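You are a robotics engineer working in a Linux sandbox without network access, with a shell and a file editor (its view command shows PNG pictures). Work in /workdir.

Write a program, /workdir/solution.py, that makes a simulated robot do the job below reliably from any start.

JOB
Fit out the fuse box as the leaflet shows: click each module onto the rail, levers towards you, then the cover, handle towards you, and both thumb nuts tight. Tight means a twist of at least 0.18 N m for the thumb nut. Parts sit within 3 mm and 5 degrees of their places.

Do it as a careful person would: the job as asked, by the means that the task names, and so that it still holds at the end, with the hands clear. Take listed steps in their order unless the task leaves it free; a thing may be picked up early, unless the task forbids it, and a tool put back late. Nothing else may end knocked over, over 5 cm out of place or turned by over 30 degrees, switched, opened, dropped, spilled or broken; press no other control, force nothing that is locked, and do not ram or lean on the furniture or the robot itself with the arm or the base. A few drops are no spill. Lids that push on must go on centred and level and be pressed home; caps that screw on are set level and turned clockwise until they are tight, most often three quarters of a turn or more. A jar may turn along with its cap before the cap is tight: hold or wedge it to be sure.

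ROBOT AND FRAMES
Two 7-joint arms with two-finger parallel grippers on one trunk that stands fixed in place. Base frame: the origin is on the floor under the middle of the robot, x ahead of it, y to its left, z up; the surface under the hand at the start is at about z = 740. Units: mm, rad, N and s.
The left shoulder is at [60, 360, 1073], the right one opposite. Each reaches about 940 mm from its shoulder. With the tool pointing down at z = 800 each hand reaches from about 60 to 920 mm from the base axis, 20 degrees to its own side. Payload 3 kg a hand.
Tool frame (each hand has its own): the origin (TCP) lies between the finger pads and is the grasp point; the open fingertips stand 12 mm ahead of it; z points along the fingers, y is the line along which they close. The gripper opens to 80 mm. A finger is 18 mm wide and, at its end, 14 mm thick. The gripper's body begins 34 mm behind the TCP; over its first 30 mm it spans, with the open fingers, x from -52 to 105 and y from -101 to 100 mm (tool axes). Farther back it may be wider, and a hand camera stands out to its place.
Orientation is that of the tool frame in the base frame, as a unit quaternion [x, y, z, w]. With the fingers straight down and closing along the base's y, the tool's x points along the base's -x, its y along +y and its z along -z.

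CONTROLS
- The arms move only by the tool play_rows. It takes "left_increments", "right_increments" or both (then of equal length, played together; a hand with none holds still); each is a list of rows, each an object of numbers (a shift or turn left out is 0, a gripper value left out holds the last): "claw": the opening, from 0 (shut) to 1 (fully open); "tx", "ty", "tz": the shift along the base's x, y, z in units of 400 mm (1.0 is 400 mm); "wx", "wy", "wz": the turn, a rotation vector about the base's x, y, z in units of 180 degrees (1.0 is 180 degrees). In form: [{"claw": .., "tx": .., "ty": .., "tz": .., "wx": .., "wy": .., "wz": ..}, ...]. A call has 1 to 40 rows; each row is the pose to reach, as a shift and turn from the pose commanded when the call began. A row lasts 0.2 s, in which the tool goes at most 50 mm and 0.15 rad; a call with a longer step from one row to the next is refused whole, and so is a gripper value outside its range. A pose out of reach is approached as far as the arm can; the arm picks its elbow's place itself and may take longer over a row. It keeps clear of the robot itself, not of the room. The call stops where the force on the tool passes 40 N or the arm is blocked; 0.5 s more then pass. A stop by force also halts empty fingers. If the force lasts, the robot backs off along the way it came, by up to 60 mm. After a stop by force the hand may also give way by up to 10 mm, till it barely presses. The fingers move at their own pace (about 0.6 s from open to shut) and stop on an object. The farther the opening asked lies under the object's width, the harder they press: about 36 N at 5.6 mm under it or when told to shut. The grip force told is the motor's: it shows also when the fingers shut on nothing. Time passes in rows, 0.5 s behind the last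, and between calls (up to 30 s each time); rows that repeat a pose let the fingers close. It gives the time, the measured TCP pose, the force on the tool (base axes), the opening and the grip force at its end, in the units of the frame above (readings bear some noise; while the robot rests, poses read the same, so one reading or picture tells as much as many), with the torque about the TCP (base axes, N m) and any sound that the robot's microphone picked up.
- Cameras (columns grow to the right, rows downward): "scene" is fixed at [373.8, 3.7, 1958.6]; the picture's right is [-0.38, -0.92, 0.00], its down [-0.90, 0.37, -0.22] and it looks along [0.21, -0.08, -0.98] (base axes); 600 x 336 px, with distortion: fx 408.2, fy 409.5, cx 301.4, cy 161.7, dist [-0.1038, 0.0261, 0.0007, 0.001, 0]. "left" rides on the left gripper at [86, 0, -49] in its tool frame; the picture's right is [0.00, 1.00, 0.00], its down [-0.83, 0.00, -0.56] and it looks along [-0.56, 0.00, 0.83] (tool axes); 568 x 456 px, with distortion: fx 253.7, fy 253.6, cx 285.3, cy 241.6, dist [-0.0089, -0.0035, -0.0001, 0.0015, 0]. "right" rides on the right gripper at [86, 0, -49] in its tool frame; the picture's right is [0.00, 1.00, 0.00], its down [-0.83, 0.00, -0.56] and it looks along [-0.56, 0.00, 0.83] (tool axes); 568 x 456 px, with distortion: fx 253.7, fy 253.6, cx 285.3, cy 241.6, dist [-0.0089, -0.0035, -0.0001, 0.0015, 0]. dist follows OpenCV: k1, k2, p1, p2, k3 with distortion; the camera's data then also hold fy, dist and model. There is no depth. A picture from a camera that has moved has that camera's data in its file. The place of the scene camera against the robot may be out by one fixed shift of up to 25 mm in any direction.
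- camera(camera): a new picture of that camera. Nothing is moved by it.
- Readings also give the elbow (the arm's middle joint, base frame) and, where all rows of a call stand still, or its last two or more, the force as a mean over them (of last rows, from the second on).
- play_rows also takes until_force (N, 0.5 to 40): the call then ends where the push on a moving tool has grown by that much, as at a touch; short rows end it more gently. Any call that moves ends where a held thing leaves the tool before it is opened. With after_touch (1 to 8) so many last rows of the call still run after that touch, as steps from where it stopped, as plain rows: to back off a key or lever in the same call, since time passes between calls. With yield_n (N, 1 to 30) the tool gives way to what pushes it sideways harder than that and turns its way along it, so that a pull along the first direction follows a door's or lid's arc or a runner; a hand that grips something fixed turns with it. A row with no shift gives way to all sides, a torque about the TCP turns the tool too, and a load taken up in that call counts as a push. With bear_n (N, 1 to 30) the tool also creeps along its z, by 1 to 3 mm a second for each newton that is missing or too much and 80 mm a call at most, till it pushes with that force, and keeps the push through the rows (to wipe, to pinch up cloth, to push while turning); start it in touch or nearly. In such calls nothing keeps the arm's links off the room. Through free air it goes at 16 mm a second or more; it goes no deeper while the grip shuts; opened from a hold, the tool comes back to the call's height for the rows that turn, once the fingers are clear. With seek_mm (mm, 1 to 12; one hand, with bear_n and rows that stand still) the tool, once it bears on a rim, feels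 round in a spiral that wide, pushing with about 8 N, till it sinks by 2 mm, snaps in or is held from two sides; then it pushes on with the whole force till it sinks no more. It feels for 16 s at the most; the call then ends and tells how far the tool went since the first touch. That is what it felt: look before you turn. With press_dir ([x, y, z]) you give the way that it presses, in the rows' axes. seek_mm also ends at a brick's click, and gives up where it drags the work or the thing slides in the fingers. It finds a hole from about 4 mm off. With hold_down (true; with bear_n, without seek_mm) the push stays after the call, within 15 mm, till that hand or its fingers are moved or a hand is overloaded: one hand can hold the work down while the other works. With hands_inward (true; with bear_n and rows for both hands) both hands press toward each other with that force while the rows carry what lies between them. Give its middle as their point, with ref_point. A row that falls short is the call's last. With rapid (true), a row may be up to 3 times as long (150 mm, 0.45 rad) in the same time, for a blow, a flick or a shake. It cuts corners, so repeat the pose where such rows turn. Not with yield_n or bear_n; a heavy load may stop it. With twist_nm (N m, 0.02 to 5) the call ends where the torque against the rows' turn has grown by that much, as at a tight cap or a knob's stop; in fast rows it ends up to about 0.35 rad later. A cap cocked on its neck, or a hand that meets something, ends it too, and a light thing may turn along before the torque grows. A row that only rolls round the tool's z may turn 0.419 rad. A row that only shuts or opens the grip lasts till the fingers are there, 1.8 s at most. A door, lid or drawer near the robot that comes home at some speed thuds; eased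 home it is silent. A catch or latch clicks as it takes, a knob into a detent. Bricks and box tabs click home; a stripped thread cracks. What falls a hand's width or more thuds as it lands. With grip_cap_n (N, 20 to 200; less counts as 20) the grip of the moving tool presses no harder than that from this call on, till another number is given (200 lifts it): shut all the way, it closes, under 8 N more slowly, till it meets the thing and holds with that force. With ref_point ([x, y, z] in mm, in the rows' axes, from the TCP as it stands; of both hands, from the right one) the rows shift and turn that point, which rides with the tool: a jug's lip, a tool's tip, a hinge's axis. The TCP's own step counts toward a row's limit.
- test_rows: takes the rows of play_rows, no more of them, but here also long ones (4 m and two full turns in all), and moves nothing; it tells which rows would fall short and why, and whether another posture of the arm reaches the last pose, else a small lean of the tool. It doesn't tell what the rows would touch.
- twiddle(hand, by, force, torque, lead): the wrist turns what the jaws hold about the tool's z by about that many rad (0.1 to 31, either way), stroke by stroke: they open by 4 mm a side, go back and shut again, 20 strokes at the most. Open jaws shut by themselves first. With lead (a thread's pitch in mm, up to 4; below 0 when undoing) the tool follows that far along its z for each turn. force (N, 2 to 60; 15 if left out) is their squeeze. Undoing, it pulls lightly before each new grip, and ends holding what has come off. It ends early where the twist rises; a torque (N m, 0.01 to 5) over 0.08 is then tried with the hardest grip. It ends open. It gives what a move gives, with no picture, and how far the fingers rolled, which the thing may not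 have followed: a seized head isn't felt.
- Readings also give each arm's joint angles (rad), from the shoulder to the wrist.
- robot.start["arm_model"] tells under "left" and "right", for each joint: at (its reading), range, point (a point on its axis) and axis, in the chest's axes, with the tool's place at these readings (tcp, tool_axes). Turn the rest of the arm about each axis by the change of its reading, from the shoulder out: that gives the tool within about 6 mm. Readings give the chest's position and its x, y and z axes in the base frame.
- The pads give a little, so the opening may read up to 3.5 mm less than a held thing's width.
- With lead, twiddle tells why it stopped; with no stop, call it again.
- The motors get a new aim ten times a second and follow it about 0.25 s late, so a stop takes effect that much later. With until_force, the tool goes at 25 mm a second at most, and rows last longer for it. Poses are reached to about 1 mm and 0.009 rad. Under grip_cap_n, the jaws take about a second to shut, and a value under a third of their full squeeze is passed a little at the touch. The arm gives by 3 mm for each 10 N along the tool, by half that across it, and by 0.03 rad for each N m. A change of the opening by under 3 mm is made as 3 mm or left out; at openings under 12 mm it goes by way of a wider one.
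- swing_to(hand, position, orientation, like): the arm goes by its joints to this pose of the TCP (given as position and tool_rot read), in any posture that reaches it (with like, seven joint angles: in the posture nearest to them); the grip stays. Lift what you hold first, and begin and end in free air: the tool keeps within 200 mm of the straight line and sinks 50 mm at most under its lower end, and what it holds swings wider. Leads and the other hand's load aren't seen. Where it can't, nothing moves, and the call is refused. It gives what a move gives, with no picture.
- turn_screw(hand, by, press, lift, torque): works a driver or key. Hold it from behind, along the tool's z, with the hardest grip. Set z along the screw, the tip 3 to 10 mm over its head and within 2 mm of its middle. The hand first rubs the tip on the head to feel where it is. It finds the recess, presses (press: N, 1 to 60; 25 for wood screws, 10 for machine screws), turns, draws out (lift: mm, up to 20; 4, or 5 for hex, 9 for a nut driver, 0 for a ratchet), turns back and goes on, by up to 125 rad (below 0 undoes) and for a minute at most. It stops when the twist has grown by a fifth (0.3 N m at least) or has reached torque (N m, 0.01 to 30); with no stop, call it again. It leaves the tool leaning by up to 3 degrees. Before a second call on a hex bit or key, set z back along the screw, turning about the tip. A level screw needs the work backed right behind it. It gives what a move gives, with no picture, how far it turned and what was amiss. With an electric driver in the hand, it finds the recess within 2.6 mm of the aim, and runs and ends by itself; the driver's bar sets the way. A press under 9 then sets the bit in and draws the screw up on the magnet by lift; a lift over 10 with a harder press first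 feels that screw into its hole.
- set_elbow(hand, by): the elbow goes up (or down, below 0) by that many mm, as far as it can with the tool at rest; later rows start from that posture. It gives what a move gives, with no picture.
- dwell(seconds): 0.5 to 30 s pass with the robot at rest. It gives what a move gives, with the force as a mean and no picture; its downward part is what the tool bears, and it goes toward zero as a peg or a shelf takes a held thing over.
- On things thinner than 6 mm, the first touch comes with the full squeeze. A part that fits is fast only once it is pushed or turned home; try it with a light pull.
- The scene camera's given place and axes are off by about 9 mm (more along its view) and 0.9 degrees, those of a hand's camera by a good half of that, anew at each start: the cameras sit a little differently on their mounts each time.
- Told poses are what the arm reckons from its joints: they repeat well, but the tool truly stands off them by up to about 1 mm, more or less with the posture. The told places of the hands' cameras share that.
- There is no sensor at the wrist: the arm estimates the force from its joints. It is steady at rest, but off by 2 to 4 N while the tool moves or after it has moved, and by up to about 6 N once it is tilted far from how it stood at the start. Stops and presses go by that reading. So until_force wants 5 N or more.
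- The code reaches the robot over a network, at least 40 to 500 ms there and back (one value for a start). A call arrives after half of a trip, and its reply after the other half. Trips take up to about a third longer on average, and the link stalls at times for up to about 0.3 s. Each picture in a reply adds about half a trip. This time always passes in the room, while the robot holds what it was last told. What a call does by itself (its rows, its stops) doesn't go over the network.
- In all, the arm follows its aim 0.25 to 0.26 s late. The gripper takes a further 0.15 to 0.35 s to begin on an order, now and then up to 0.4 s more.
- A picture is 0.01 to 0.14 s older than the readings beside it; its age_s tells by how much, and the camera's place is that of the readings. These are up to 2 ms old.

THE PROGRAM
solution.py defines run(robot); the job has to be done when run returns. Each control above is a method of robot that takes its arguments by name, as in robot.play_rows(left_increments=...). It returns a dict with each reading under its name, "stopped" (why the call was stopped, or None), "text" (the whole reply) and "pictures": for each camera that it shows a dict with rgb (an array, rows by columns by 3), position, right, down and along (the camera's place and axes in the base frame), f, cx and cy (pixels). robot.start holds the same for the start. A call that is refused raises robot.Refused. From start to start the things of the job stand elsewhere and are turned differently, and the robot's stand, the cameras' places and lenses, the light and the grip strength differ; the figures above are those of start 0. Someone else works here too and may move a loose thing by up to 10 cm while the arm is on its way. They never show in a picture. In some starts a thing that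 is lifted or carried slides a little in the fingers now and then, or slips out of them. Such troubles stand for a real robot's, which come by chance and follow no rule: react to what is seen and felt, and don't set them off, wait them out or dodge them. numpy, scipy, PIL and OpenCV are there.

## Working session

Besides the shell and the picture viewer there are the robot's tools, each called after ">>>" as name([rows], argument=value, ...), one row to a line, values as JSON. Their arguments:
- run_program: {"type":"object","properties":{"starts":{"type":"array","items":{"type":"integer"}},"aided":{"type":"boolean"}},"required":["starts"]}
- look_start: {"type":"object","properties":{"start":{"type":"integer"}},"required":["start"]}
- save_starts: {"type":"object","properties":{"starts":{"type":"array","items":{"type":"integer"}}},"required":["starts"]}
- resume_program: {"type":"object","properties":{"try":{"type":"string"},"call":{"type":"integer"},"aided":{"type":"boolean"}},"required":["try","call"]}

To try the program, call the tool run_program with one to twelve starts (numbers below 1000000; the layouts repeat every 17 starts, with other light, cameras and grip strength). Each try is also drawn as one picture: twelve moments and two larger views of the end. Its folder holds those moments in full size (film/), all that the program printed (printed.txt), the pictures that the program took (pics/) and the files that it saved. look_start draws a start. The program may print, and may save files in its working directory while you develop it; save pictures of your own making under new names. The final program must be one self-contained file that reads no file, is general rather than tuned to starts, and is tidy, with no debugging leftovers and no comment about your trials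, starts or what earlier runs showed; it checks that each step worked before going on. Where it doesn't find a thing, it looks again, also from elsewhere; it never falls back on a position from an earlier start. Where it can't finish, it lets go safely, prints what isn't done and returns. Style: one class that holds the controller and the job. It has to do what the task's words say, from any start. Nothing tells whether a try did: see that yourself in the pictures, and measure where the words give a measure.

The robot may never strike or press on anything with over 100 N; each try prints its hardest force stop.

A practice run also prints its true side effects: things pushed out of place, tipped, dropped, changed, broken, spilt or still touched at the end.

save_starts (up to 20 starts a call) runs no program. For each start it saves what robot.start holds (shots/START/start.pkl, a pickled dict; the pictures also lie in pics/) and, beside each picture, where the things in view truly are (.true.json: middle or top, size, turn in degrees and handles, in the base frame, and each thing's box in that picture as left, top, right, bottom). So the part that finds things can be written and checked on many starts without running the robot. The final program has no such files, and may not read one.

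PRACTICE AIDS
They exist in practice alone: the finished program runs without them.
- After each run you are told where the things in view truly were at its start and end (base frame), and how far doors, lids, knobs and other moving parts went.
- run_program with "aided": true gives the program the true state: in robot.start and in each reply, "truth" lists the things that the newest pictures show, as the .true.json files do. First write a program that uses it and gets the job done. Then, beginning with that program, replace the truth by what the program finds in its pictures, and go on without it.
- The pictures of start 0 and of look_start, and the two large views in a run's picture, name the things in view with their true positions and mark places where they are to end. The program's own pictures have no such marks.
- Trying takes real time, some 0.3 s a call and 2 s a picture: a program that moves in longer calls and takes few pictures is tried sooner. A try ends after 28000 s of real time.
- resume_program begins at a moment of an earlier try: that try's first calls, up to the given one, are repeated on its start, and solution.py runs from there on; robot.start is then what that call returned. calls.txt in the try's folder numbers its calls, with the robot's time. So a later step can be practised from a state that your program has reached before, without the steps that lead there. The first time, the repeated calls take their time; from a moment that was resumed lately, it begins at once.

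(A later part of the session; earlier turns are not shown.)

View /tmp/a.png

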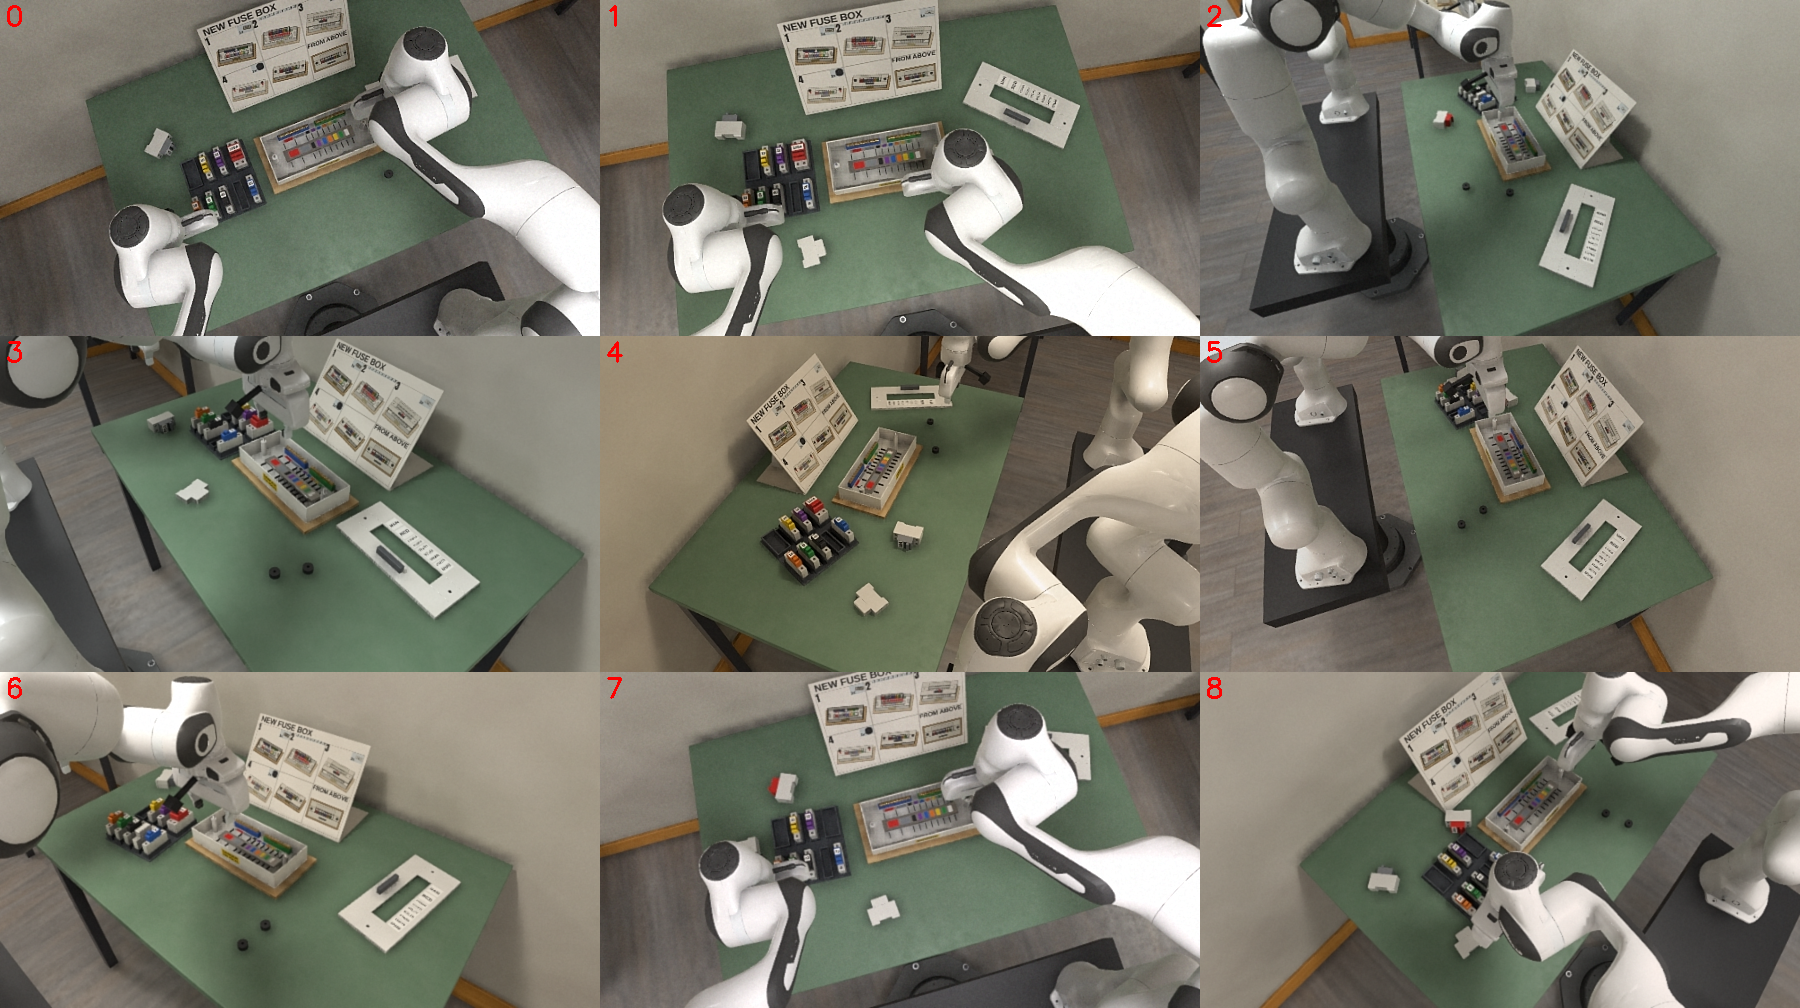

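View /tmp/b.png

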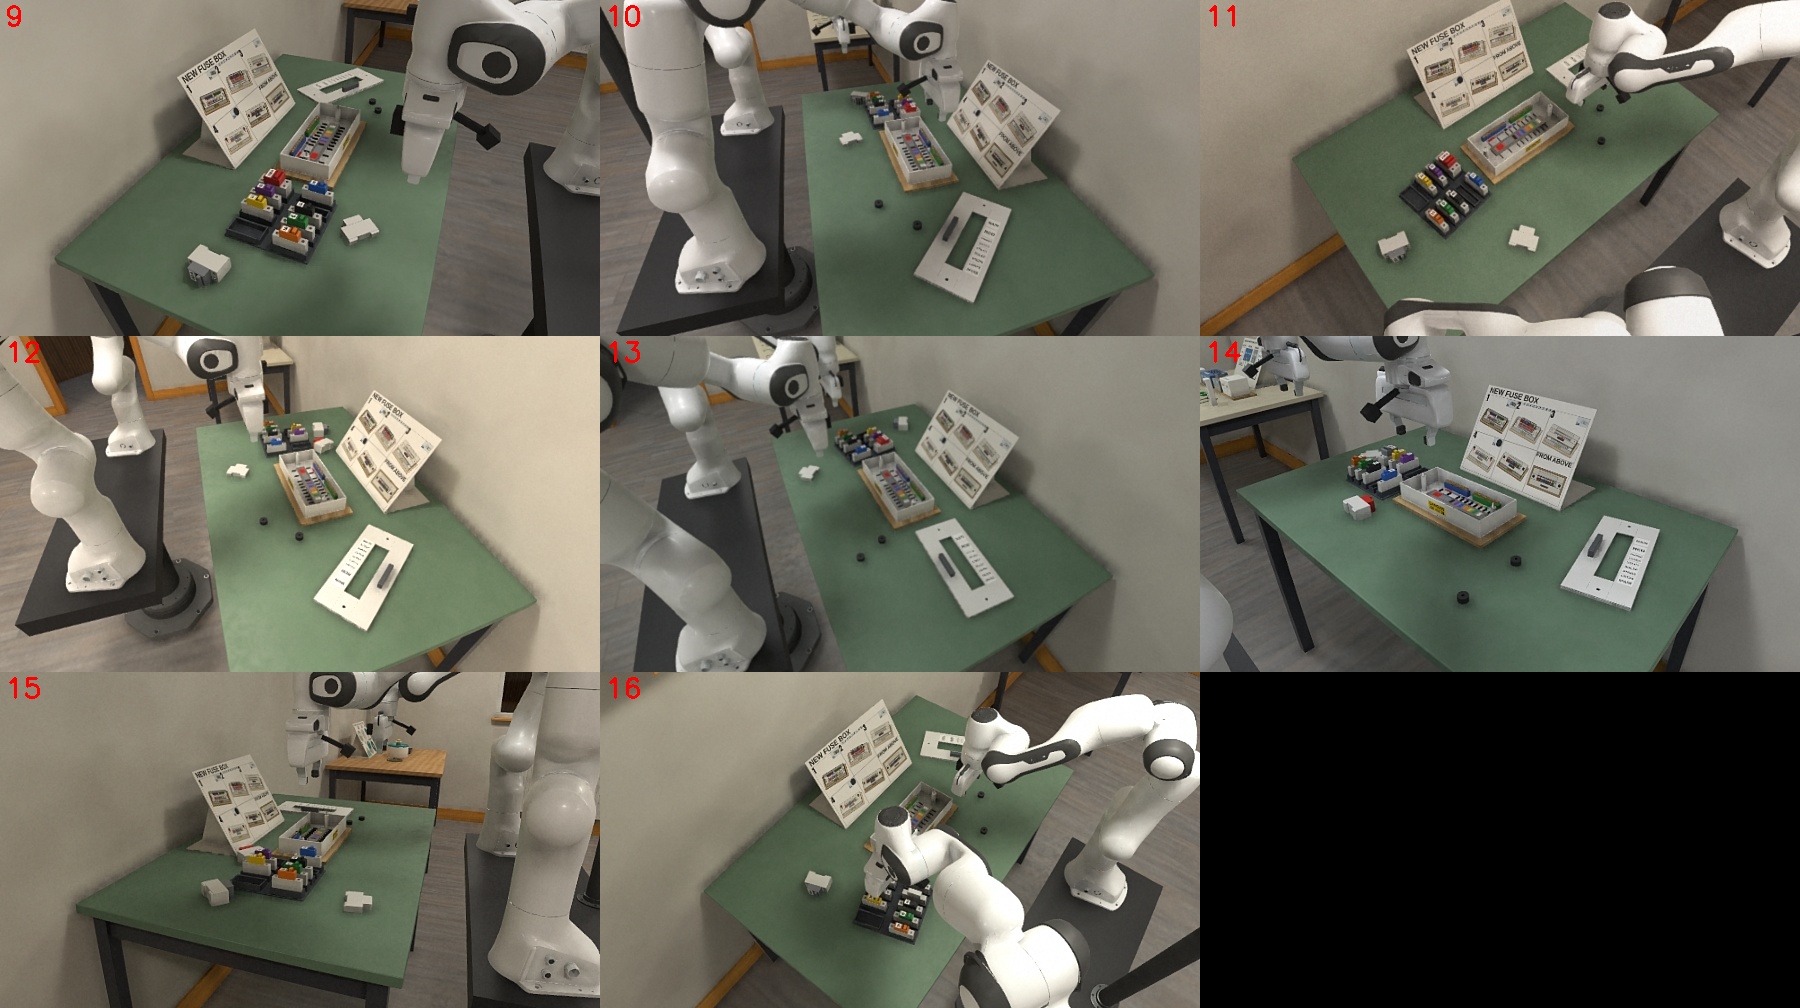

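```bash
cd /workdir; python3 - <<'E'
import pickle, json
for i in range(17):
    s=pickle.load(open(f'shots/{i}/start.pkl','rb'))
    print('==',i,s['left_position'],s['right_position'],s['chest position'],s['chest axes'][0], s['pictures']['scene']['position'], s['pictures']['left']['f'], s['pictures']['right']['f'], s['pictures']['left']['rgb'].shape)
    T=json.load(open(f'shots/{i}/pics/000_scene.true.json'))['things']
    print(' | '.join(f"{t['name'].replace(' breaker','').replace('fuse box ','')} {[int(x) for x in t['centre']]} y{t['yaw']:.0f} t{t['tilt']}" for t in T))
E
```

```text
== 0 [534.4, 244.1, 1006.1] [621.3, -315.1, 1073.7] [-0.1, -0.1, 1073.0] [1.0, 0.0, 0.0] [ 373.8    3.7 1958.6] 253.7 253.7 (456, 568, 3)
case [675, -170, 779] y-90 t0 | cover [715, -539, 755] y-92 t0 | red isolator [733, 70, 784] y-90 t0 | grey trip switch [853, 278, 758] y43 t90 | black [617, 145, 784] y-90 t0 | purple [733, 123, 784] y-90 t0 | blue [617, 61, 784] y-90 t0 | orange [617, 229, 784] y-90 t0 | yellow [733, 167, 784] y-90 t0 | green [617, 187, 784] y-90 t0 | blank module [518, 325, 749] y143 t90 | thumb nut [487, -443, 748] y175 t0 | thumb nut [511, -328, 748] y69 t0 | breaker holder [675, 145, 752] y-90 t0 | leaflet [968, -170, 873] y-90 t0
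== 1 [553.2, 348.7, 1006.0] [562.5, -110.0, 1006.7] [0.2, -0.1, 1073.0] [1.0, -0.0002, 0.0] [ 381.3   33.6 1950.3] 253.7 253.7 (456, 568, 3)
case [710, 7, 779] y-90 t0 | cover [814, -428, 755] y-127 t0 | red isolator [768, 247, 784] y-90 t0 | grey trip switch [902, 449, 758] y169 t90 | black [652, 322, 784] y-90 t0 | purple [768, 300, 784] y-90 t0 | blue [652, 238, 784] y-90 t0 | orange [652, 406, 784] y-90 t0 | yellow [768, 344, 784] y-90 t0 | green [652, 364, 784] y-90 t0 | blank module [497, 254, 749] y97 t90 | thumb nut [504, -208, 748] y54 t0 | thumb nut [617, -236, 748] y18 t0 | breaker holder [710, 322, 752] y-90 t0
== 2 [614.0, 252.2, 1089.2] [594.1, -168.3, 1011.4] [0.0, -0.1, 1073.0] [1.0, -0.0002, 0.0] [ 365.1 -903.9 1525. ] 253.7 253.7 (456, 568, 3)
case [675, -99, 779] y-90 t0 | cover [745, -536, 755] y-134 t0 | red isolator [450, 121, 758] y155 t90 | grey trip switch [927, 268, 758] y162 t90 | black [625, 232, 784] y-71 t0 | purple [742, 248, 784] y-71 t0 | blue [652, 152, 784] y-71 t0 | orange [598, 312, 784] y-71 t0 | yellow [728, 290, 784] y-71 t0 | green [612, 272, 784] y-71 t0 | blank module [638, 192, 781] y-71 t0 | thumb nut [452, -264, 748] y7 t0 | thumb nut [586, -335, 748] y-114 t0 | breaker holder [680, 251, 752] y-71 t0 | leaflet [968, -99, 873] y-90 t0
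== 3 [499.8, 200.4, 1087.4] [643.4, -178.2, 1020.2] [-0.1, 0.0, 1073.0] [1.0, -0.0002, 0.0] [ 219.  -858.7 1542.2] 253.7 253.7 (456, 568, 3)
case [745, -99, 779] y-90 t0 | cover [808, -471, 755] y-91 t0 | red isolator [798, 146, 784] y-88 t0 | grey trip switch [569, 389, 758] y94 t90 | black [680, 217, 784] y-88 t0 | purple [797, 199, 784] y-88 t0 | blue [683, 133, 784] y-88 t0 | orange [678, 301, 784] y-88 t0 | yellow [795, 243, 784] y-88 t0 | green [679, 259, 784] y-88 t0 | blank module [503, 19, 749] y106 t90 | thumb nut [524, -338, 748] y1 t0 | thumb nut [593, -372, 748] y-45 t0 | breaker holder [738, 219, 752] y-88 t0 | leaflet [1038, -78, 873] y-90 t0
== 4 [312.9, 694.3, 1015.6] [597.5, -151.8, 1018.7] [-0.1, 0.1, 1072.8] [1.0, -0.0002, 0.0] [ 357.5  932.6 1747.8] 253.7 253.7 (456, 568, 3)
case [781, 7, 779] y-90 t0 | cover [842, -457, 755] y25 t0 | red isolator [887, 257, 784] y-113 t0 | grey trip switch [597, 236, 758] y-86 t90 | black [809, 371, 784] y-113 t0 | purple [908, 306, 784] y-113 t0 | blue [777, 294, 784] y-113 t0 | orange [842, 449, 784] y-113 t0 | yellow [925, 346, 784] y-113 t0 | green [826, 410, 784] y-113 t0 | blank module [618, 463, 749] y-116 t90 | thumb nut [711, -322, 748] y115 t0 | thumb nut [640, -170, 748] y-69 t0
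== 5 [538.2, 222.4, 1009.9] [584.0, -223.5, 1080.1] [0.1, 0.0, 1073.0] [1.0, -0.0002, 0.0] [ 386.4 -883.3 1680.4] 253.7 253.7 (456, 568, 3)
case [675, -170, 779] y-90 t0 | cover [802, -593, 755] y-154 t0 | red isolator [773, 122, 760] y15 t86 | grey trip switch [658, 341, 766] y39 t90 | black [563, 143, 784] y-77 t0 | purple [681, 147, 784] y-77 t0 | blue [581, 61, 784] y-77 t0 | orange [544, 225, 784] y-77 t0 | yellow [671, 189, 784] y-77 t0 | green [553, 184, 784] y-77 t0 | blank module [593, 297, 752] y97 t90 | thumb nut [437, -383, 748] y59 t0 | thumb nut [520, -355, 748] y110 t0 | breaker holder [619, 155, 752] y-77 t0
== 6 [461.3, 229.8, 1092.7] [615.1, -138.7, 1024.5] [0.2, 0.1, 1072.9] [1.0, 0.0, 0.0] [ 156.7 -732.1 1538.7] 253.7 253.7 (456, 568, 3)
case [781, -64, 779] y-90 t0 | cover [892, -506, 755] y169 t0 | red isolator [735, 184, 784] y-84 t0 | grey trip switch [893, 446, 758] y118 t90 | black [612, 246, 784] y-84 t0 | purple [729, 237, 784] y-84 t0 | blue [621, 163, 784] y-84 t0 | orange [602, 330, 784] y-84 t0 | yellow [724, 281, 784] y-84 t0 | green [607, 288, 784] y-84 t0 | blank module [616, 205, 781] y-84 t0 | thumb nut [605, -282, 748] y-151 t0 | thumb nut [530, -278, 748] y120 t0 | breaker holder [669, 253, 752] y-84 t0
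== 7 [507.9, 336.6, 988.9] [566.3, -174.6, 1095.4] [0.2, -0.1, 1073.1] [1.0, -0.0002, 0.0] [ 309.2   70.8 1960. ] 253.7 253.7 (456, 568, 3)
case [639, -64, 779] y-90 t0 | cover [748, -475, 755] y70 t0 | red isolator [838, 310, 758] y-113 t90 | grey trip switch [670, 454, 758] y-3 t90 | black [582, 271, 784] y-93 t0 | purple [697, 244, 784] y-93 t0 | blue [579, 188, 784] y-93 t0 | orange [586, 355, 784] y-93 t0 | yellow [699, 288, 784] y-93 t0 | green [584, 313, 784] y-93 t0 | blank module [413, 110, 749] y-175 t90 | thumb nut [543, -306, 748] y-75 t0 | thumb nut [468, -385, 748] y169 t0 | breaker holder [640, 269, 752] y-93 t0
== 8 [474.7, 206.6, 994.0] [590.3, -222.3, 1050.8] [0.1, 0.1, 1072.8] [1.0, -0.0002, 0.0] [ 377.4  378.4 1839.2] 253.7 253.7 (456, 568, 3)
case [675, -170, 779] y-90 t0 | cover [816, -602, 755] y-103 t0 | red isolator [818, 41, 761] y-49 t83 | grey trip switch [855, 326, 758] y125 t90 | black [617, 145, 784] y-90 t0 | purple [733, 124, 784] y-90 t0 | blue [617, 61, 784] y-90 t0 | orange [616, 229, 784] y-90 t0 | yellow [733, 168, 784] y-90 t0 | green [617, 187, 784] y-90 t0 | blank module [542, 294, 749] y167 t90 | thumb nut [477, -307, 748] y137 t0 | thumb nut [397, -325, 748] y-113 t0 | breaker holder [675, 146, 752] y-90 t0 | leaflet [968, -170, 873] y-90 t0
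== 9 [480.1, 191.4, 1061.4] [544.8, -287.1, 1093.1] [0.1, 0.0, 1072.9] [1.0, 0.0, 0.0] [ 458.3  735.9 1449.8] 253.7 253.7 (456, 568, 3)
case [781, -205, 779] y-90 t0 | cover [855, -626, 755] y-120 t0 | red isolator [824, 50, 784] y-91 t0 | grey trip switch [858, 332, 758] y-96 t90 | black [709, 127, 784] y-91 t0 | purple [825, 103, 784] y-91 t0 | blue [708, 43, 784] y-91 t0 | orange [710, 211, 784] y-91 t0 | yellow [825, 147, 784] y-91 t0 | green [710, 169, 784] y-91 t0 | blank module [587, 90, 749] y136 t90 | thumb nut [673, -480, 748] y-155 t0 | thumb nut [707, -536, 748] y-29 t0 | breaker holder [767, 126, 752] y-91 t0
== 10 [460.7, 300.8, 1046.6] [647.5, -204.6, 1005.7] [0.2, 0.1, 1073.0] [1.0, -0.0002, 0.0] [ 315.6 -927.2 1428.2] 253.7 253.7 (456, 568, 3)
case [639, -64, 779] y-90 t0 | cover [657, -465, 755] y-136 t0 | red isolator [697, 176, 784] y-90 t0 | grey trip switch [521, 418, 758] y57 t90 | black [581, 251, 784] y-90 t0 | purple [697, 229, 784] y-90 t0 | blue [581, 167, 784] y-90 t0 | orange [581, 335, 784] y-90 t0 | yellow [697, 273, 784] y-90 t0 | green [581, 293, 784] y-90 t0 | blank module [429, 103, 749] y-79 t90 | thumb nut [542, -384, 748] y-125 t0 | thumb nut [457, -273, 748] y-132 t0 | leaflet [934, -103, 873] y-90 t0 | breaker holder [639, 251, 752] y-90 t0
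== 11 [320.3, 689.6, 996.0] [585.0, -152.9, 1026.1] [-0.0, 0.1, 1073.0] [1.0, 0.0, 0.0] [ 136.2  538.6 1919.6] 253.7 253.7 (456, 568, 3)
case [745, -28, 779] y-90 t0 | cover [844, -482, 755] y-90 t0 | red isolator [794, 228, 784] y-81 t0 | grey trip switch [667, 509, 758] y-15 t90 | black [668, 284, 784] y-81 t0 | purple [786, 280, 784] y-81 t0 | blue [681, 201, 784] y-81 t0 | orange [655, 367, 784] y-81 t0 | yellow [779, 324, 784] y-81 t0 | green [662, 326, 784] y-81 t0 | blank module [458, 194, 749] y123 t90 | thumb nut [554, -236, 748] y-105 t0 | thumb nut [656, -339, 748] y36 t0
== 12 [602.4, 169.8, 1024.8] [504.0, -274.2, 1056.2] [-0.1, 0.1, 1073.1] [1.0, -0.0002, 0.0] [  385.1 -1037.5  1463.9] 253.7 253.7 (456, 568, 3)
case [710, -205, 779] y-90 t0 | cover [742, -609, 755] y36 t0 | red isolator [857, 48, 761] y25 t90 | grey trip switch [909, 186, 758] y165 t90 | black [659, 144, 784] y-93 t0 | purple [774, 115, 784] y-93 t0 | blue [654, 60, 784] y-93 t0 | orange [664, 227, 784] y-93 t0 | yellow [776, 159, 784] y-93 t0 | green [661, 186, 784] y-93 t0 | blank module [477, -19, 749] y-122 t90 | thumb nut [596, -430, 748] y-112 t0 | thumb nut [506, -331, 748] y-76 t0 | breaker holder [717, 140, 752] y-93 t0
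== 13 [560.9, 326.8, 1000.2] [405.9, -60.5, 1052.5] [-0.0, -0.1, 1073.0] [1.0, -0.0002, 0.0] [ 305.6 -827.4 1513.9] 253.7 253.7 (456, 568, 3)
case [675, -28, 779] y-90 t0 | cover [708, -416, 755] y-93 t0 | red isolator [742, 238, 784] y-82 t0 | grey trip switch [912, 413, 758] y-28 t90 | black [617, 296, 784] y-82 t0 | purple [735, 290, 784] y-82 t0 | blue [629, 212, 784] y-82 t0 | orange [605, 379, 784] y-82 t0 | yellow [729, 334, 784] y-82 t0 | green [611, 337, 784] y-82 t0 | blank module [395, 229, 749] y-40 t90 | thumb nut [527, -231, 748] y-104 t0 | thumb nut [439, -266, 748] y164 t0 | breaker holder [674, 304, 752] y-82 t0
== 14 [545.3, 318.3, 1078.1] [579.0, -171.5, 1054.0] [-0.0, 0.0, 1072.8] [1.0, -0.0002, 0.0] [ 111.5 -818.7 1345.3] 253.7 253.7 (456, 568, 3)
case [781, -64, 779] y-90 t0 | cover [876, -511, 755] y-168 t0 | red isolator [599, 138, 758] y173 t90 | grey trip switch [839, 326, 784] y-90 t0 | black [723, 251, 784] y-90 t0 | purple [839, 229, 784] y-90 t0 | blue [723, 167, 784] y-90 t0 | orange [723, 335, 784] y-90 t0 | yellow [839, 273, 784] y-90 t0 | green [723, 293, 784] y-90 t0 | blank module [842, 453, 749] y-127 t90 | thumb nut [700, -346, 748] y-91 t0 | thumb nut [533, -341, 748] y-92 t0 | breaker holder [781, 251, 752] y-90 t0
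== 15 [574.9, 203.7, 1054.8] [477.7, -273.5, 1069.1] [-0.0, -0.1, 1073.1] [1.0, -0.0002, 0.0] [ 253.3 1168.5 1259.9] 253.7 253.7 (456, 568, 3)
case [675, -170, 779] y-90 t0 | cover [810, -575, 755] y178 t0 | red isolator [823, 45, 758] y146 t90 | grey trip switch [779, 308, 758] y49 t90 | black [620, 156, 784] y-90 t0 | purple [736, 134, 784] y-90 t0 | blue [620, 72, 784] y-90 t0 | orange [620, 240, 784] y-90 t0 | yellow [736, 178, 784] y-90 t0 | green [620, 198, 784] y-90 t0 | blank module [435, 223, 749] y10 t90 | thumb nut [578, -504, 748] y163 t0 | thumb nut [613, -428, 748] y171 t0 | breaker holder [678, 156, 752] y-90 t0
== 16 [523.1, 146.0, 1003.0] [520.0, -261.9, 1016.1] [0.1, -0.1, 1073.0] [1.0, 0.0, 0.0] [ 170.7  601.2 2081.2] 253.7 253.7 (456, 568, 3)
case [675, -170, 779] y-90 t0 | cover [742, -626, 755] y-156 t0 | red isolator [616, 75, 784] y-73 t0 | grey trip switch [793, 228, 758] y-71 t90 | black [484, 114, 784] y-73 t0 | purple [601, 126, 784] y-73 t0 | blue [508, 33, 784] y-73 t0 | orange [460, 194, 784] y-73 t0 | yellow [589, 168, 784] y-73 t0 | green [472, 154, 784] y-73 t0 | blank module [496, 74, 781] y-73 t0 | thumb nut [543, -454, 748] y119 t0 | thumb nut [447, -311, 748] y-163 t0 | breaker holder [539, 131, 752] y-73 t0
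```

```bash
cd /workdir; python3 - <<'E'
import cv2, numpy as np
ims=[cv2.imread(f'shots/{i}/pics/000_{c}.png') for i in [1,2,5,8] for c in ['right','left']]
cv2.imwrite('/tmp/a.png',np.vstack([np.hstack([cv2.rotate(x,cv2.ROTATE_180) for x in ims[r*4:r*4+4][::-1]]) for r in range(2)]))
E
```

```text
(no output)
```

View /tmp/a.png

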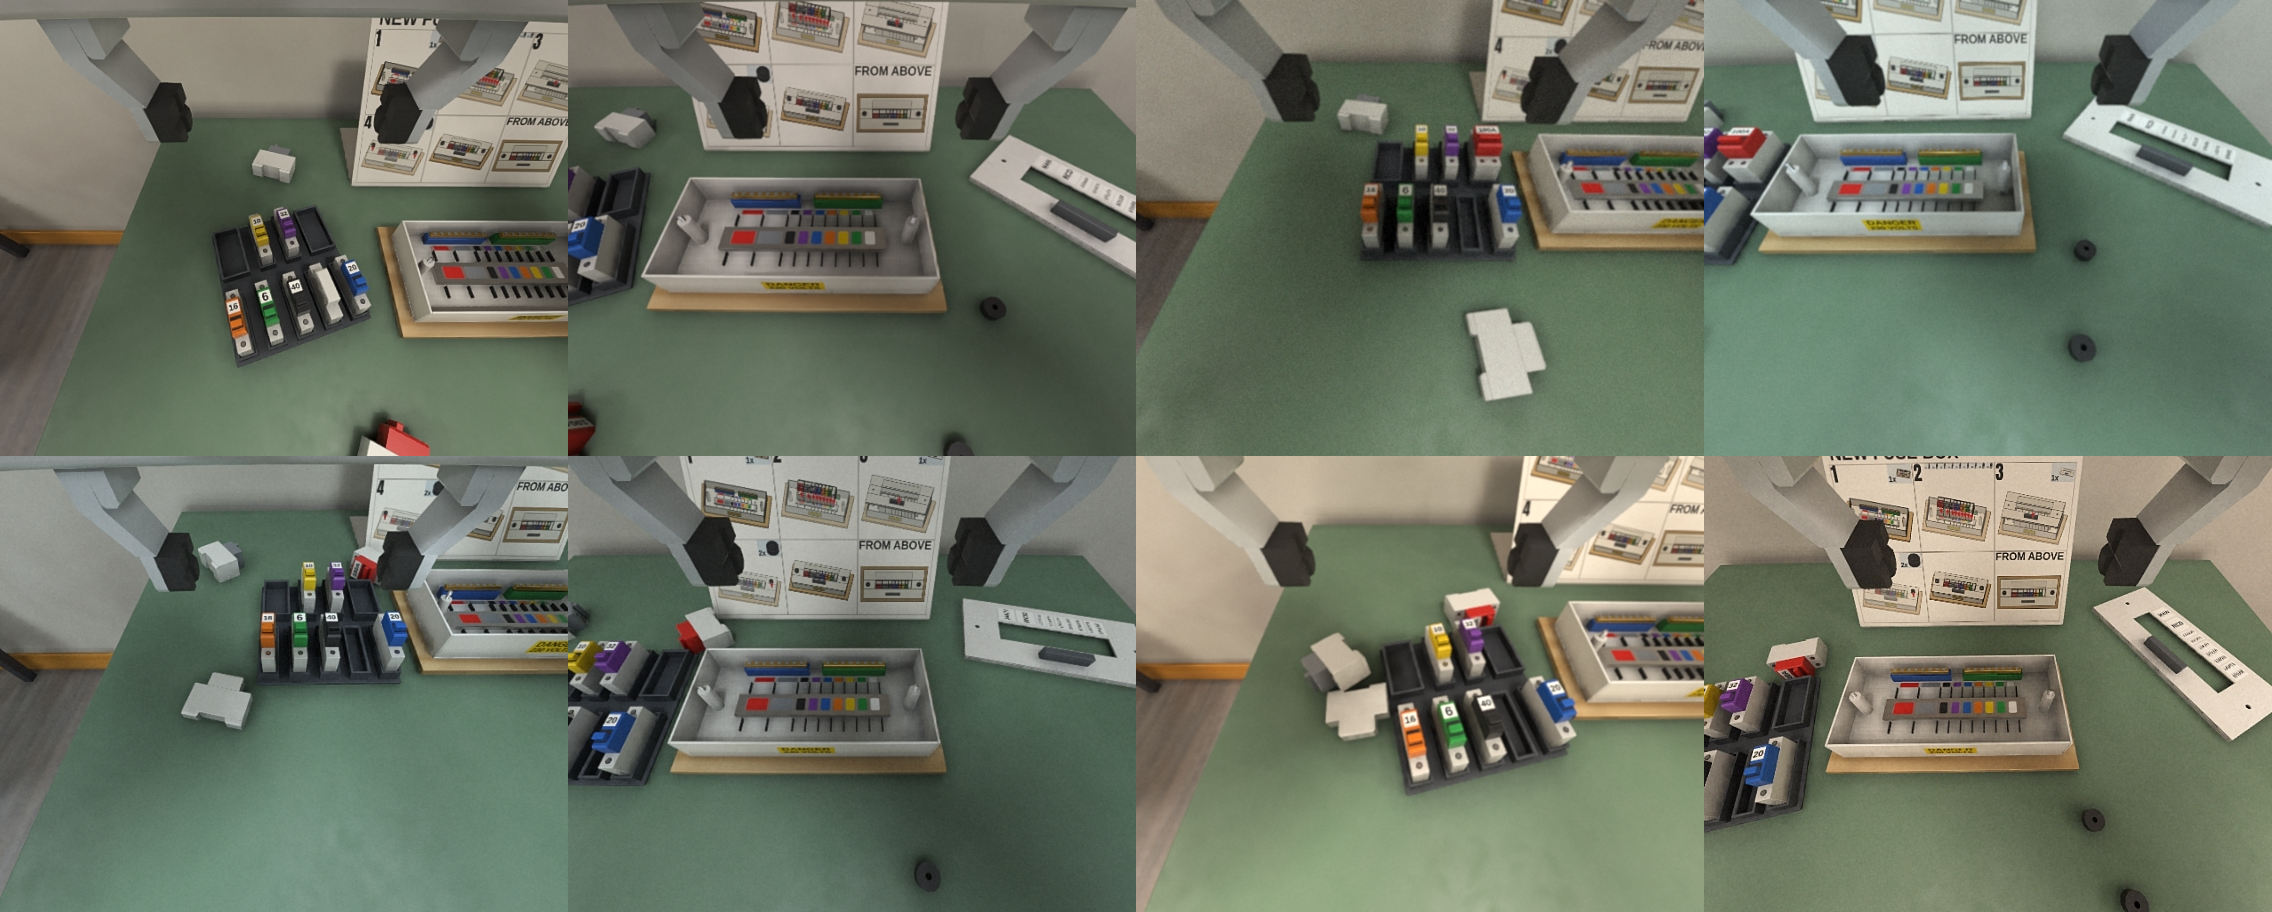

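```bash
mkdir -p /workdir/dev; cd /workdir; cat > dev/base.py <<'E'
import numpy as np, cv2, pickle, json
from scipy.spatial.transform import Rotation as Rot
DOWN=np.diag([-1.,1,-1])
def rz(a): return Rot.from_euler('z',a,degrees=True).as_matrix()
def ry(a): return Rot.from_euler('y',a,degrees=True).as_matrix()
def rx(a): return Rot.from_euler('x',a,degrees=True).as_matrix()
CAMP=np.array([86,0,-49.]); CAML=np.array([-0.5625,0,0.8268])
class B:
    def __init__(s,robot):
        s.r=robot; s.st=robot.start; s.n=0; s.truth={}
        s.upd(robot.start)
    def upd(s,r):
        if 'left_position' in r: s.st=r
        t=r.get('truth')
        if t:
            s.rawtruth=t
        return r
    def pose(s,h): return np.array(s.st[h+'_position'],float), Rot.from_quat(s.st[h+'_tool_rot']).as_matrix()
    def rows(s,h,p,R,claw=None,step=45,ang=0.14,hold=0):
        p0,R0=s.pose(h)
        d=np.array(p,float)-p0; w=Rot.from_matrix(R@R0.T).as_rotvec()
        n=int(max(1,np.ceil(np.linalg.norm(d)/step),np.ceil(np.linalg.norm(w)/ang)))
        out=[]
        for i in list(range(1,n+1))+[n]*hold:
            f=i/n
            row=dict(zip(['tx','ty','tz','wx','wy','wz'],[float(x) for x in np.r_[d*f/400,w*f/np.pi]]))
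            if claw is not None: row['claw']=claw/80
            out.append(row)
        return out
    def move(s,h,p=None,R=None,claw=None,step=45,ang=0.14,hold=0,quiet=False,**kw):
        p0,R0=s.pose(h)
        p=p0 if p is None else np.array(p,float); R=R0 if R is None else R
        rows=s.rows(h,p,R,claw,step,ang,hold)
        if len(rows)>40:
            w=Rot.from_matrix(R@R0.T).as_rotvec()
            s.move(h,(p+p0)/2,Rot.from_rotvec(w/2).as_matrix()@R0,claw,step,ang,0,quiet,**kw)
            return s.move(h,p,R,claw,step,ang,hold,quiet,**kw)
        r=s.upd(s.r.play_rows(**{h+'_increments':rows},**kw))
        p1,R1=s.pose(h)
        if not quiet:
            print(h,'->',np.round(p,1),'err',np.round(p1-p,1),np.round(np.degrees(Rot.from_matrix(R1@R.T).as_rotvec()),2),'F',r[h+'_force'],'M',r[h+'_moment'],'w',r[h+'_grip_width'],r[h+'_finger_force'],'stop',r['stopped'], s.extra(r))
        return r
    def extra(s,r):
        return [l for l in r['text'].split('\n') if not l.startswith(('left_','right_','chest','time_s','truth'))]
    def pic(s,cam,name=None):
        r=s.upd(s.r.camera(camera=cam))
        p=r['pictures'][cam]
        d=dict(p); d['state']={k:v for k,v in s.st.items() if k.startswith(('left','right'))}; d['truth']=r.get('truth')
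        s.n+=1
        pickle.dump(d,open(f'p{s.n:03d}_{name or cam}.pkl','wb'))
        return p
    def look(s,h,target,dist,R,name=None):
        p=np.array(target,float)-R@CAML*dist-R@CAMP
        s.move(h,p,R); return s.pic(h,name)
E
cat > dev/e1.py <<'E'
def run(robot):
    b=B(robot)
    print(robot.start.keys()); print(robot.start['truth'])
    r=b.move('right',[600,-200,1050],DOWN)
    print(r['text']); print(r.keys())
    R=ry(-25)@DOWN
    for y in (-50,-170,-290):
        b.look('right',[985,y,905],230,R)
    for y in (-50,-170,-290):
        b.look('right',[930,y,800],240,ry(-10)@DOWN)
    b.move('right',[650,-170,1000],DOWN)
    V=ry(34)@DOWN
    b.look('right',[675,-170,779],260,V)
    b.look('right',[675,-100,779],210,V)
    b.look('right',[675,-240,779],210,V)
    b.look('right',[675,-170,779],210,DOWN)
    b.look('right',[715,-539,755],260,V)
    b.look('right',[511,-328,748],170,DOWN)
    b.move('right',[600,-400,1050],DOWN)
    b.look('left',[675,145,784],230,V)
    b.look('left',[675,145,784],210,DOWN)
    b.look('left',[518,325,749],190,V)
    b.move('left',[600,300,1000],DOWN)
    b.look('left',[853,278,758],170,DOWN)
E
cat dev/base.py dev/e1.py > solution.py
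```

```text
(no output)
```

>>> run_program(starts=[0], aided=true)

```text
start 0: the program ran to its end; ended at 52 s after 36 calls; force stops 0; side effects: none; picture: runs/003_start0/film.png
truly, at the start (base frame, mm): fuse box case middle [675.0, -170.0, 779.0], turned -90.0 degrees; fuse box cover middle [715.0, -539.0, 755.0], turned -92.0 degrees; red isolator middle [733.0, 70.0, 784.0], turned -90.0 degrees; grey trip switch middle [853.0, 278.0, 758.0], turned 43.0 degrees; black breaker middle [617.0, 145.0, 784.0], turned -90.0 degrees; purple breaker middle [733.0, 123.0, 784.0], turned -90.0 degrees; blue breaker middle [617.0, 61.0, 784.0], turned -90.0 degrees; orange breaker middle [617.0, 229.0, 784.0], turned -90.0 degrees; yellow breaker middle [733.0, 167.0, 784.0], turned -90.0 degrees; green breaker middle [617.0, 187.0, 784.0], turned -90.0 degrees; blank module middle [518.0, 325.0, 749.0], turned 143.0 degrees; thumb nut middle [487.0, -443.0, 748.0], turned 175.0 degrees; thumb nut middle [511.0, -328.0, 748.0], turned 69.0 degrees; breaker holder middle [675.0, 145.0, 752.0], turned -90.0 degrees; leaflet middle [968.0, -170.0, 873.0], turned -90.0 degrees
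truly, at the end (base frame, mm): fuse box case middle [675.0, -170.0, 779.0], turned -90.0 degrees; fuse box cover middle [715.0, -539.0, 755.0], turned -92.0 degrees; red isolator middle [733.0, 70.0, 784.0], turned -90.0 degrees; grey trip switch middle [853.0, 278.0, 758.0], turned 43.0 degrees; black breaker middle [617.0, 145.0, 784.0], turned -90.0 degrees; purple breaker middle [733.0, 123.0, 784.0], turned -90.0 degrees; blue breaker middle [617.0, 61.0, 784.0], turned -90.0 degrees; orange breaker middle [617.0, 229.0, 784.0], turned -90.0 degrees; yellow breaker middle [733.0, 167.0, 784.0], turned -90.0 degrees; green breaker middle [617.0, 187.0, 784.0], turned -90.0 degrees; blank module middle [518.0, 325.0, 749.0], turned 143.0 degrees; thumb nut middle [487.0, -443.0, 748.0], turned 175.0 degrees; thumb nut middle [511.0, -328.0, 748.0], turned 69.0 degrees; breaker holder middle [675.0, 145.0, 752.0], turned -90.0 degrees
-0.11] w 80.1 0.1 stop None ['right hand out of reach, approached as far as the arm can: row 1 (row 1: the arm is stretched; short by 34.0 mm and 0.017 rad)', "right joints allow a turn about the tool's z of: [1.745, -4.014]"]
right -> [ 718.1 -240.   900.3] err [-0.7 -0.4  0.6] [ 0.4   0.08 -0.24] F [0.6, 0.1, 2.7] M [0.07, -0.22, -0.14] w 80.1 0.1 stop None ["right joints allow a turn about the tool's z of: [1.92, -4.014]"]
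right -> [ 642.9 -170.   903.6] err [ 0.5  0.2 -0.3] [-0.46 -0.11 -0.23] F [0.1, 0.0, 0.6] M [0.03, -0.19, -0.16] w 80.1 0.0 stop None ["right joints allow a turn about the tool's z of: [2.269, -4.538]"]
right -> [ 757.9 -539.   926.3] err [-17.1  50.8  -3.5] [ 0.07 -4.82  0.22] F [0.4, 0.0, 1.2] M [-0.23, -0.24, -0.17] w 80.1 0.1 stop None ['right hand out of reach, approached as far as the arm can: row 8 (row 8: the arm is stretched; short by 11.0 mm and 0.017 rad)', "right joints allow a turn about the tool's z of: [2.269, -3.491]"]
right -> [ 501.4 -328.   839.6] err [0.  0.3 0.6] [ 0.    0.   -0.11] F [-0.1, -1.1, 0.7] M [0.16, -0.08, -0.06] w 80.1 0.0 stop None ["right joints allow a turn about the tool's z of: [2.094, -4.538]"]
right -> [ 600. -400. 1050.] err [ 0.4 -0.1  0.3] [ 0.11  0.23 -0.11] F [-0.1, 0.5, 0.9] M [-0.24, -0.03, -0.06] w 80.1 0.0 stop None ["right joints allow a turn about the tool's z of: [2.094, -3.491]"]
left -> [718.  145.  925.3] err [-8.7  4.1  3.5] [-0.03 -1.48 -0.11] F [1.9, -0.9, 2.5] M [0.05, 0.14, -0.21] w 80.1 0.1 stop None ['left hand out of reach, approached as far as the arm can: row 5 (row 5: the arm is stretched; short by 10.0 mm and 0.017 rad)', "left joints allow a turn about the tool's z of: [4.014, -1.745]"]
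left -> [642.9 145.  908.6] err [0.3 0.9 0.2] [-0.23 -0.23  0.34] F [0.6, 1.4, 1.3] M [-0.18, 0.15, -0.22] w 80.1 0.0 stop None ["left joints allow a turn about the tool's z of: [4.538, -2.269]"]
left -> [561.1 325.  850.3] err [-0.  -0.9 -0.2] [-0.03  0.3  -0.11] F [1.3, -0.5, 2.0] M [-0.03, -0.09, -0.22] w 80.1 0.2 stop None ["left joints allow a turn about the tool's z of: [4.363, -2.618]"]
left -> [ 600.  300. 1000.] err [ 0.4  0.2 -0.5] [ 0.11 -0.23  0.  ] F [-0.5, -0.2, -0.3] M [-0.09, 0.12, -0.21] w 80.1 0.0 stop None ["left joints allow a turn about the tool's z of: [3.665, -1.92]"]
left -> [843.4 278.  849.6] err [-0.4 -0.7  0.5] [0.   0.23 0.  ] F [0.9, -0.4, 1.5] M [0.07, 0.21, -0.08] w 80.1 0.0 stop None ["left joints allow a turn about the tool's z of: [4.014, -2.094]"]
```

```bash
cd /workdir; ls runs/003_start0 runs/003_start0/*/; head -c 7000 runs/003_start0/printed.txt | tail -c 4200; cat runs/003_start0/calls.txt | cut -c1-200 | head -20
cat > dev/mont.py <<'E'
import sys,pickle,glob,cv2,numpy as np
def load(f): return pickle.load(open(f,'rb'))
def mont(files,out,cols=3,scale=1.0,rot=True):
    ims=[]
    for f in files:
        im=cv2.imread(f) if f.endswith('png') or f.endswith('jpg') else load(f)['rgb'][:,:,::-1].copy()
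        if rot and im.shape[0]==456: im=cv2.rotate(im,cv2.ROTATE_180)
        im=cv2.resize(im,(int(568*scale),int(456*scale)),interpolation=cv2.INTER_CUBIC)
        cv2.putText(im,f.split('/')[-1][:28],(5,18),0,0.55,(0,0,255),2)
        ims.append(im)
    while len(ims)%cols: ims.append(np.zeros_like(ims[0]))
    cv2.imwrite(out,np.vstack([np.hstack(ims[i:i+cols]) for i in range(0,len(ims),cols)]))
if __name__=='__main__':
    mont(sys.argv[4:],sys.argv[1],int(sys.argv[2]),float(sys.argv[3]))
E
python3 dev/mont.py /tmp/a.png 3 1.2 runs/003_start0/p00[1-6]*.pkl;  python3 dev/mont.py /tmp/b.png 2 1.7 runs/003_start0/p00[7-9]*.pkl runs/003_start0/p010*.pkl; python3 dev/mont.py /tmp/c.png 3 1.2 runs/003_start0/p01[1-6]*.pkl
```

```text
runs/003_start0:
calls.txt
film
film.png
p001_right.pkl
p002_right.pkl
p003_right.pkl
p004_right.pkl
p005_right.pkl
p006_right.pkl
p007_right.pkl
p008_right.pkl
p009_right.pkl
p010_right.pkl
p011_right.pkl
p012_right.pkl
p013_left.pkl
p014_left.pkl
p015_left.pkl
p016_left.pkl
pics
printed.txt
solution.py

runs/003_start0/film/:
00_0s.png
01_7s.png
02_13s.png
03_13s.png
04_19s.png
05_25s.png
06_34s.png
07_40s.png
08_45s.png
09_45s.png
10_52s.png
11_52s.png

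runs/003_start0/pics/:
000_left.json
000_left.png
000_right.json
000_right.png
000_scene.json
000_scene.png
003_right.json
003_right.png
006_right.json
006_right.png
008_right.json
008_right.png
011_right.json
011_right.png
013_right.json
013_right.png
016_right.json
016_right.png
019_right.json
019_right.png
022_right.json
022_right.png
024_right.json
024_right.png
026_right.json
026_right.png
029_right.json
029_right.png
031_right.json
031_right.png
035_left.json
035_left.png
037_left.json
037_left.png
040_left.json
040_left.png
044_left.json
044_left.png
ol_rot: [0.0, 1.0, 0.0, 0.0]
left_force: [0.3, -0.9, -0.2]
left_moment: [0.11, 0.04, -0.02]
left_grip_width: 80.1
left_finger_force: 0.1
left_joint angles: [0.133, -0.094, 0.106, 2.36, 0.014, 0.876, 0.23]
left_elbow: [109.9, 344.3, 1395.1]
right_position: [599.4, -199.5, 1049.8]
right_tool_rot: [0.0, 1.0, -0.001, 0.001]
right_force: [0.2, -1.2, 1.0]
right_moment: [-0.03, -0.01, -0.03]
right_grip_width: 80.1
right_finger_force: 0.1
right_joint angles: [0.201, 0.065, 0.093, 2.046, -0.009, 1.031, 0.297]
right_elbow: [159.1, -332.1, 1383.2]
right joints allow a turn about the tool's z of: [1.745, -3.84]
chest position: [-0.2, -0.3, 1073.0]
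chest axes: [[1.0, 0.0, 0.0], [0.0, 1.0, 0.0002], [0.0, -0.0002, 1.0]]
dict_keys(['stopped', 'text', 'time_s', 'left_position', 'left_tool_rot', 'left_force', 'left_moment', 'left_grip_width', 'left_finger_force', 'left_joint angles', 'left_elbow', 'right_position', 'right_tool_rot', 'right_force', 'right_moment', 'right_grip_width', 'right_finger_force', 'right_joint angles', 'right_elbow', "right joints allow a turn about the tool's z of", 'chest position', 'chest axes', 'truth', 'pictures'])
right -> [ 886.   -50.  1014.6] err [-8.4 -4.8  0.8] [0.22 0.87 0.05] F [-0.2, -1.6, 1.6] M [-0.01, -0.23, 0.18] w 80.1 0.0 stop None ['right hand out of reach, approached as far as the arm can: row 8 (row 8: the arm is stretched; short by 10.0 mm and 0.017 rad)', "right joints allow a turn about the tool's z of: [1.745, -4.189]"]
right -> [ 886.  -170.  1014.6] err [-0.1  1.2 -0. ] [ 0.   -0.07  0.  ] F [0.0, 0.2, 1.2] M [-0.14, 0.05, 0.06] w 80.1 0.0 stop None ["right joints allow a turn about the tool's z of: [1.92, -4.189]"]
right -> [ 886.  -290.  1014.6] err [ 0.2 -0.8 -0.7] [-0.11 -0.18 -0.02] F [0.1, -0.1, 1.1] M [-0.24, -0.02, 0.01] w 80.1 0.1 stop None ["right joints allow a turn about the tool's z of: [2.094, -4.014]"]
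right -> [855.8 -50.  938.7] err [  3.8 -39.7  12.4] [ 0.   -2.29  0.  ] F [1.0, -0.1, 0.5] M [-0.09, 0.11, -0.19] w 80.1 0.1 stop None ['right hand out of reach, approached as far as the arm can: row 6 (row 6: the arm is stretched; short by 41.0 mm and 0.035 rad)', "right joints allow a turn about the tool's z of: [1.745, -4.014]"]
right -> [ 855.8 -170.   938.7] err [0.9 1.1 0.3] [ 0.23 -0.33  0.02] F [-0.2, -0.5, 1.4] M [-0.07, 0.0, -0.07] w 80.1 0.1 stop None ["right joints allow a turn about the tool's z of: [1.92, -4.014]"]
right -> [ 855.8 -290.   938.7] err [-0.4 -0.8  1.1] [-0.24  0.37  0.09] F [-0.3, -0.5, 0.9] M [-0.08, -0.21, 0.03] w 80.1 0.1 stop None ["right joints allow a turn about the tool's z of: [2.094, -4.014]"]
right -> [ 650. -170. 1000.] err [-0.5  0.1 -0.5] [ 0.   -0.23 -0.23] F [1.2, -1.7, 0.8] M [0.0, 0.0, -0.01] w 80.1 0.0 stop None ["right joints allow a turn about the tool's z of: [1.745, -4.538]"]
right -> [ 717.9 -170.   950.3] err [-4.5 -0.6  3.4] [ 0.14 -1.95  0.08] F [0.2, 0.4, 1.1] M [0.05, -0.17, -0.02] w 80.1 0.0 stop None ['right hand out of reach, approached as far as the arm can: row 5 (row 5: the arm is stretched; short by 5.0 mm and 0.035 rad)', "right joints allow a turn about the tool's z of: [1.92, -4.014]"]
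right -> [ 718.1 -100.   900.3] err [ -5.3 -62.1  45.2] [ 0.03 -1.73  0.11] F [0.7, 0.6, 1.0] M [-0.01, -0.14, -0.11] w 80.1 0.1 stop None ['right hand out of reach, approached as far as the arm can: row 1 (row 1: the arm is stretched; short by 34.0 mm and 0.017 rad)', "right joints allow a turn about the tool's z of: [1.745, -4.014]"]
right -> [ 718.1 -240.   900.3] err [-0.7 -0.4  0.6] [ 0.4   0.08 -0.24] F [0.6, 0.1, 2.7] M [0.07, -0.22, -0.14] w 80.1 0.1 stop None ["right joints allow a turn about the tool's z of: [1.92, -4.014]"]
right -> [ 642.9 -170.   903.6] err [ 0.5  0.2 -0.3] [-0.46 -0.11 -0.23] F [0.1, 0.0, 0.6] M [0.03, -0.19, -0.16] w 80.1 0.0 stop None ["right joints allow a turn about the tool's z of: [2.269, -4.538]"]
right -> [ 757.9 -539.   926.3] err [-17.1  50.8  -3.5] [ 0.07 -4.82  0.22] F [0.4, 0.0, 1.2] M [-0.23, -0.24, -0.17] w 80.1 0.1 stop None ['right hand out of reach, approached as far as the arm can: row 8 (row 8: the arm is stretched; short by 11.0 mm and 0.017 rad)', "right joints allow a turn a1 1.4 s play_rows
2 4.3 s play_rows
3 4.7 s camera
4 7.2 s play_rows
5 7.5 s camera
6 9.8 s play_rows
7 10.3 s camera
8 13.4 s play_rows
9 13.8 s camera
10 16.0 s play_rows
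11 16.3 s camera
12 18.7 s play_rows
13 19.0 s camera
14 21.1 s play_rows
15 23.2 s play_rows
16 23.5 s camera
17 25.5 s play_rows
18 25.8 s camera
19 27.3 s play_rows
20 27.7 s camera
```

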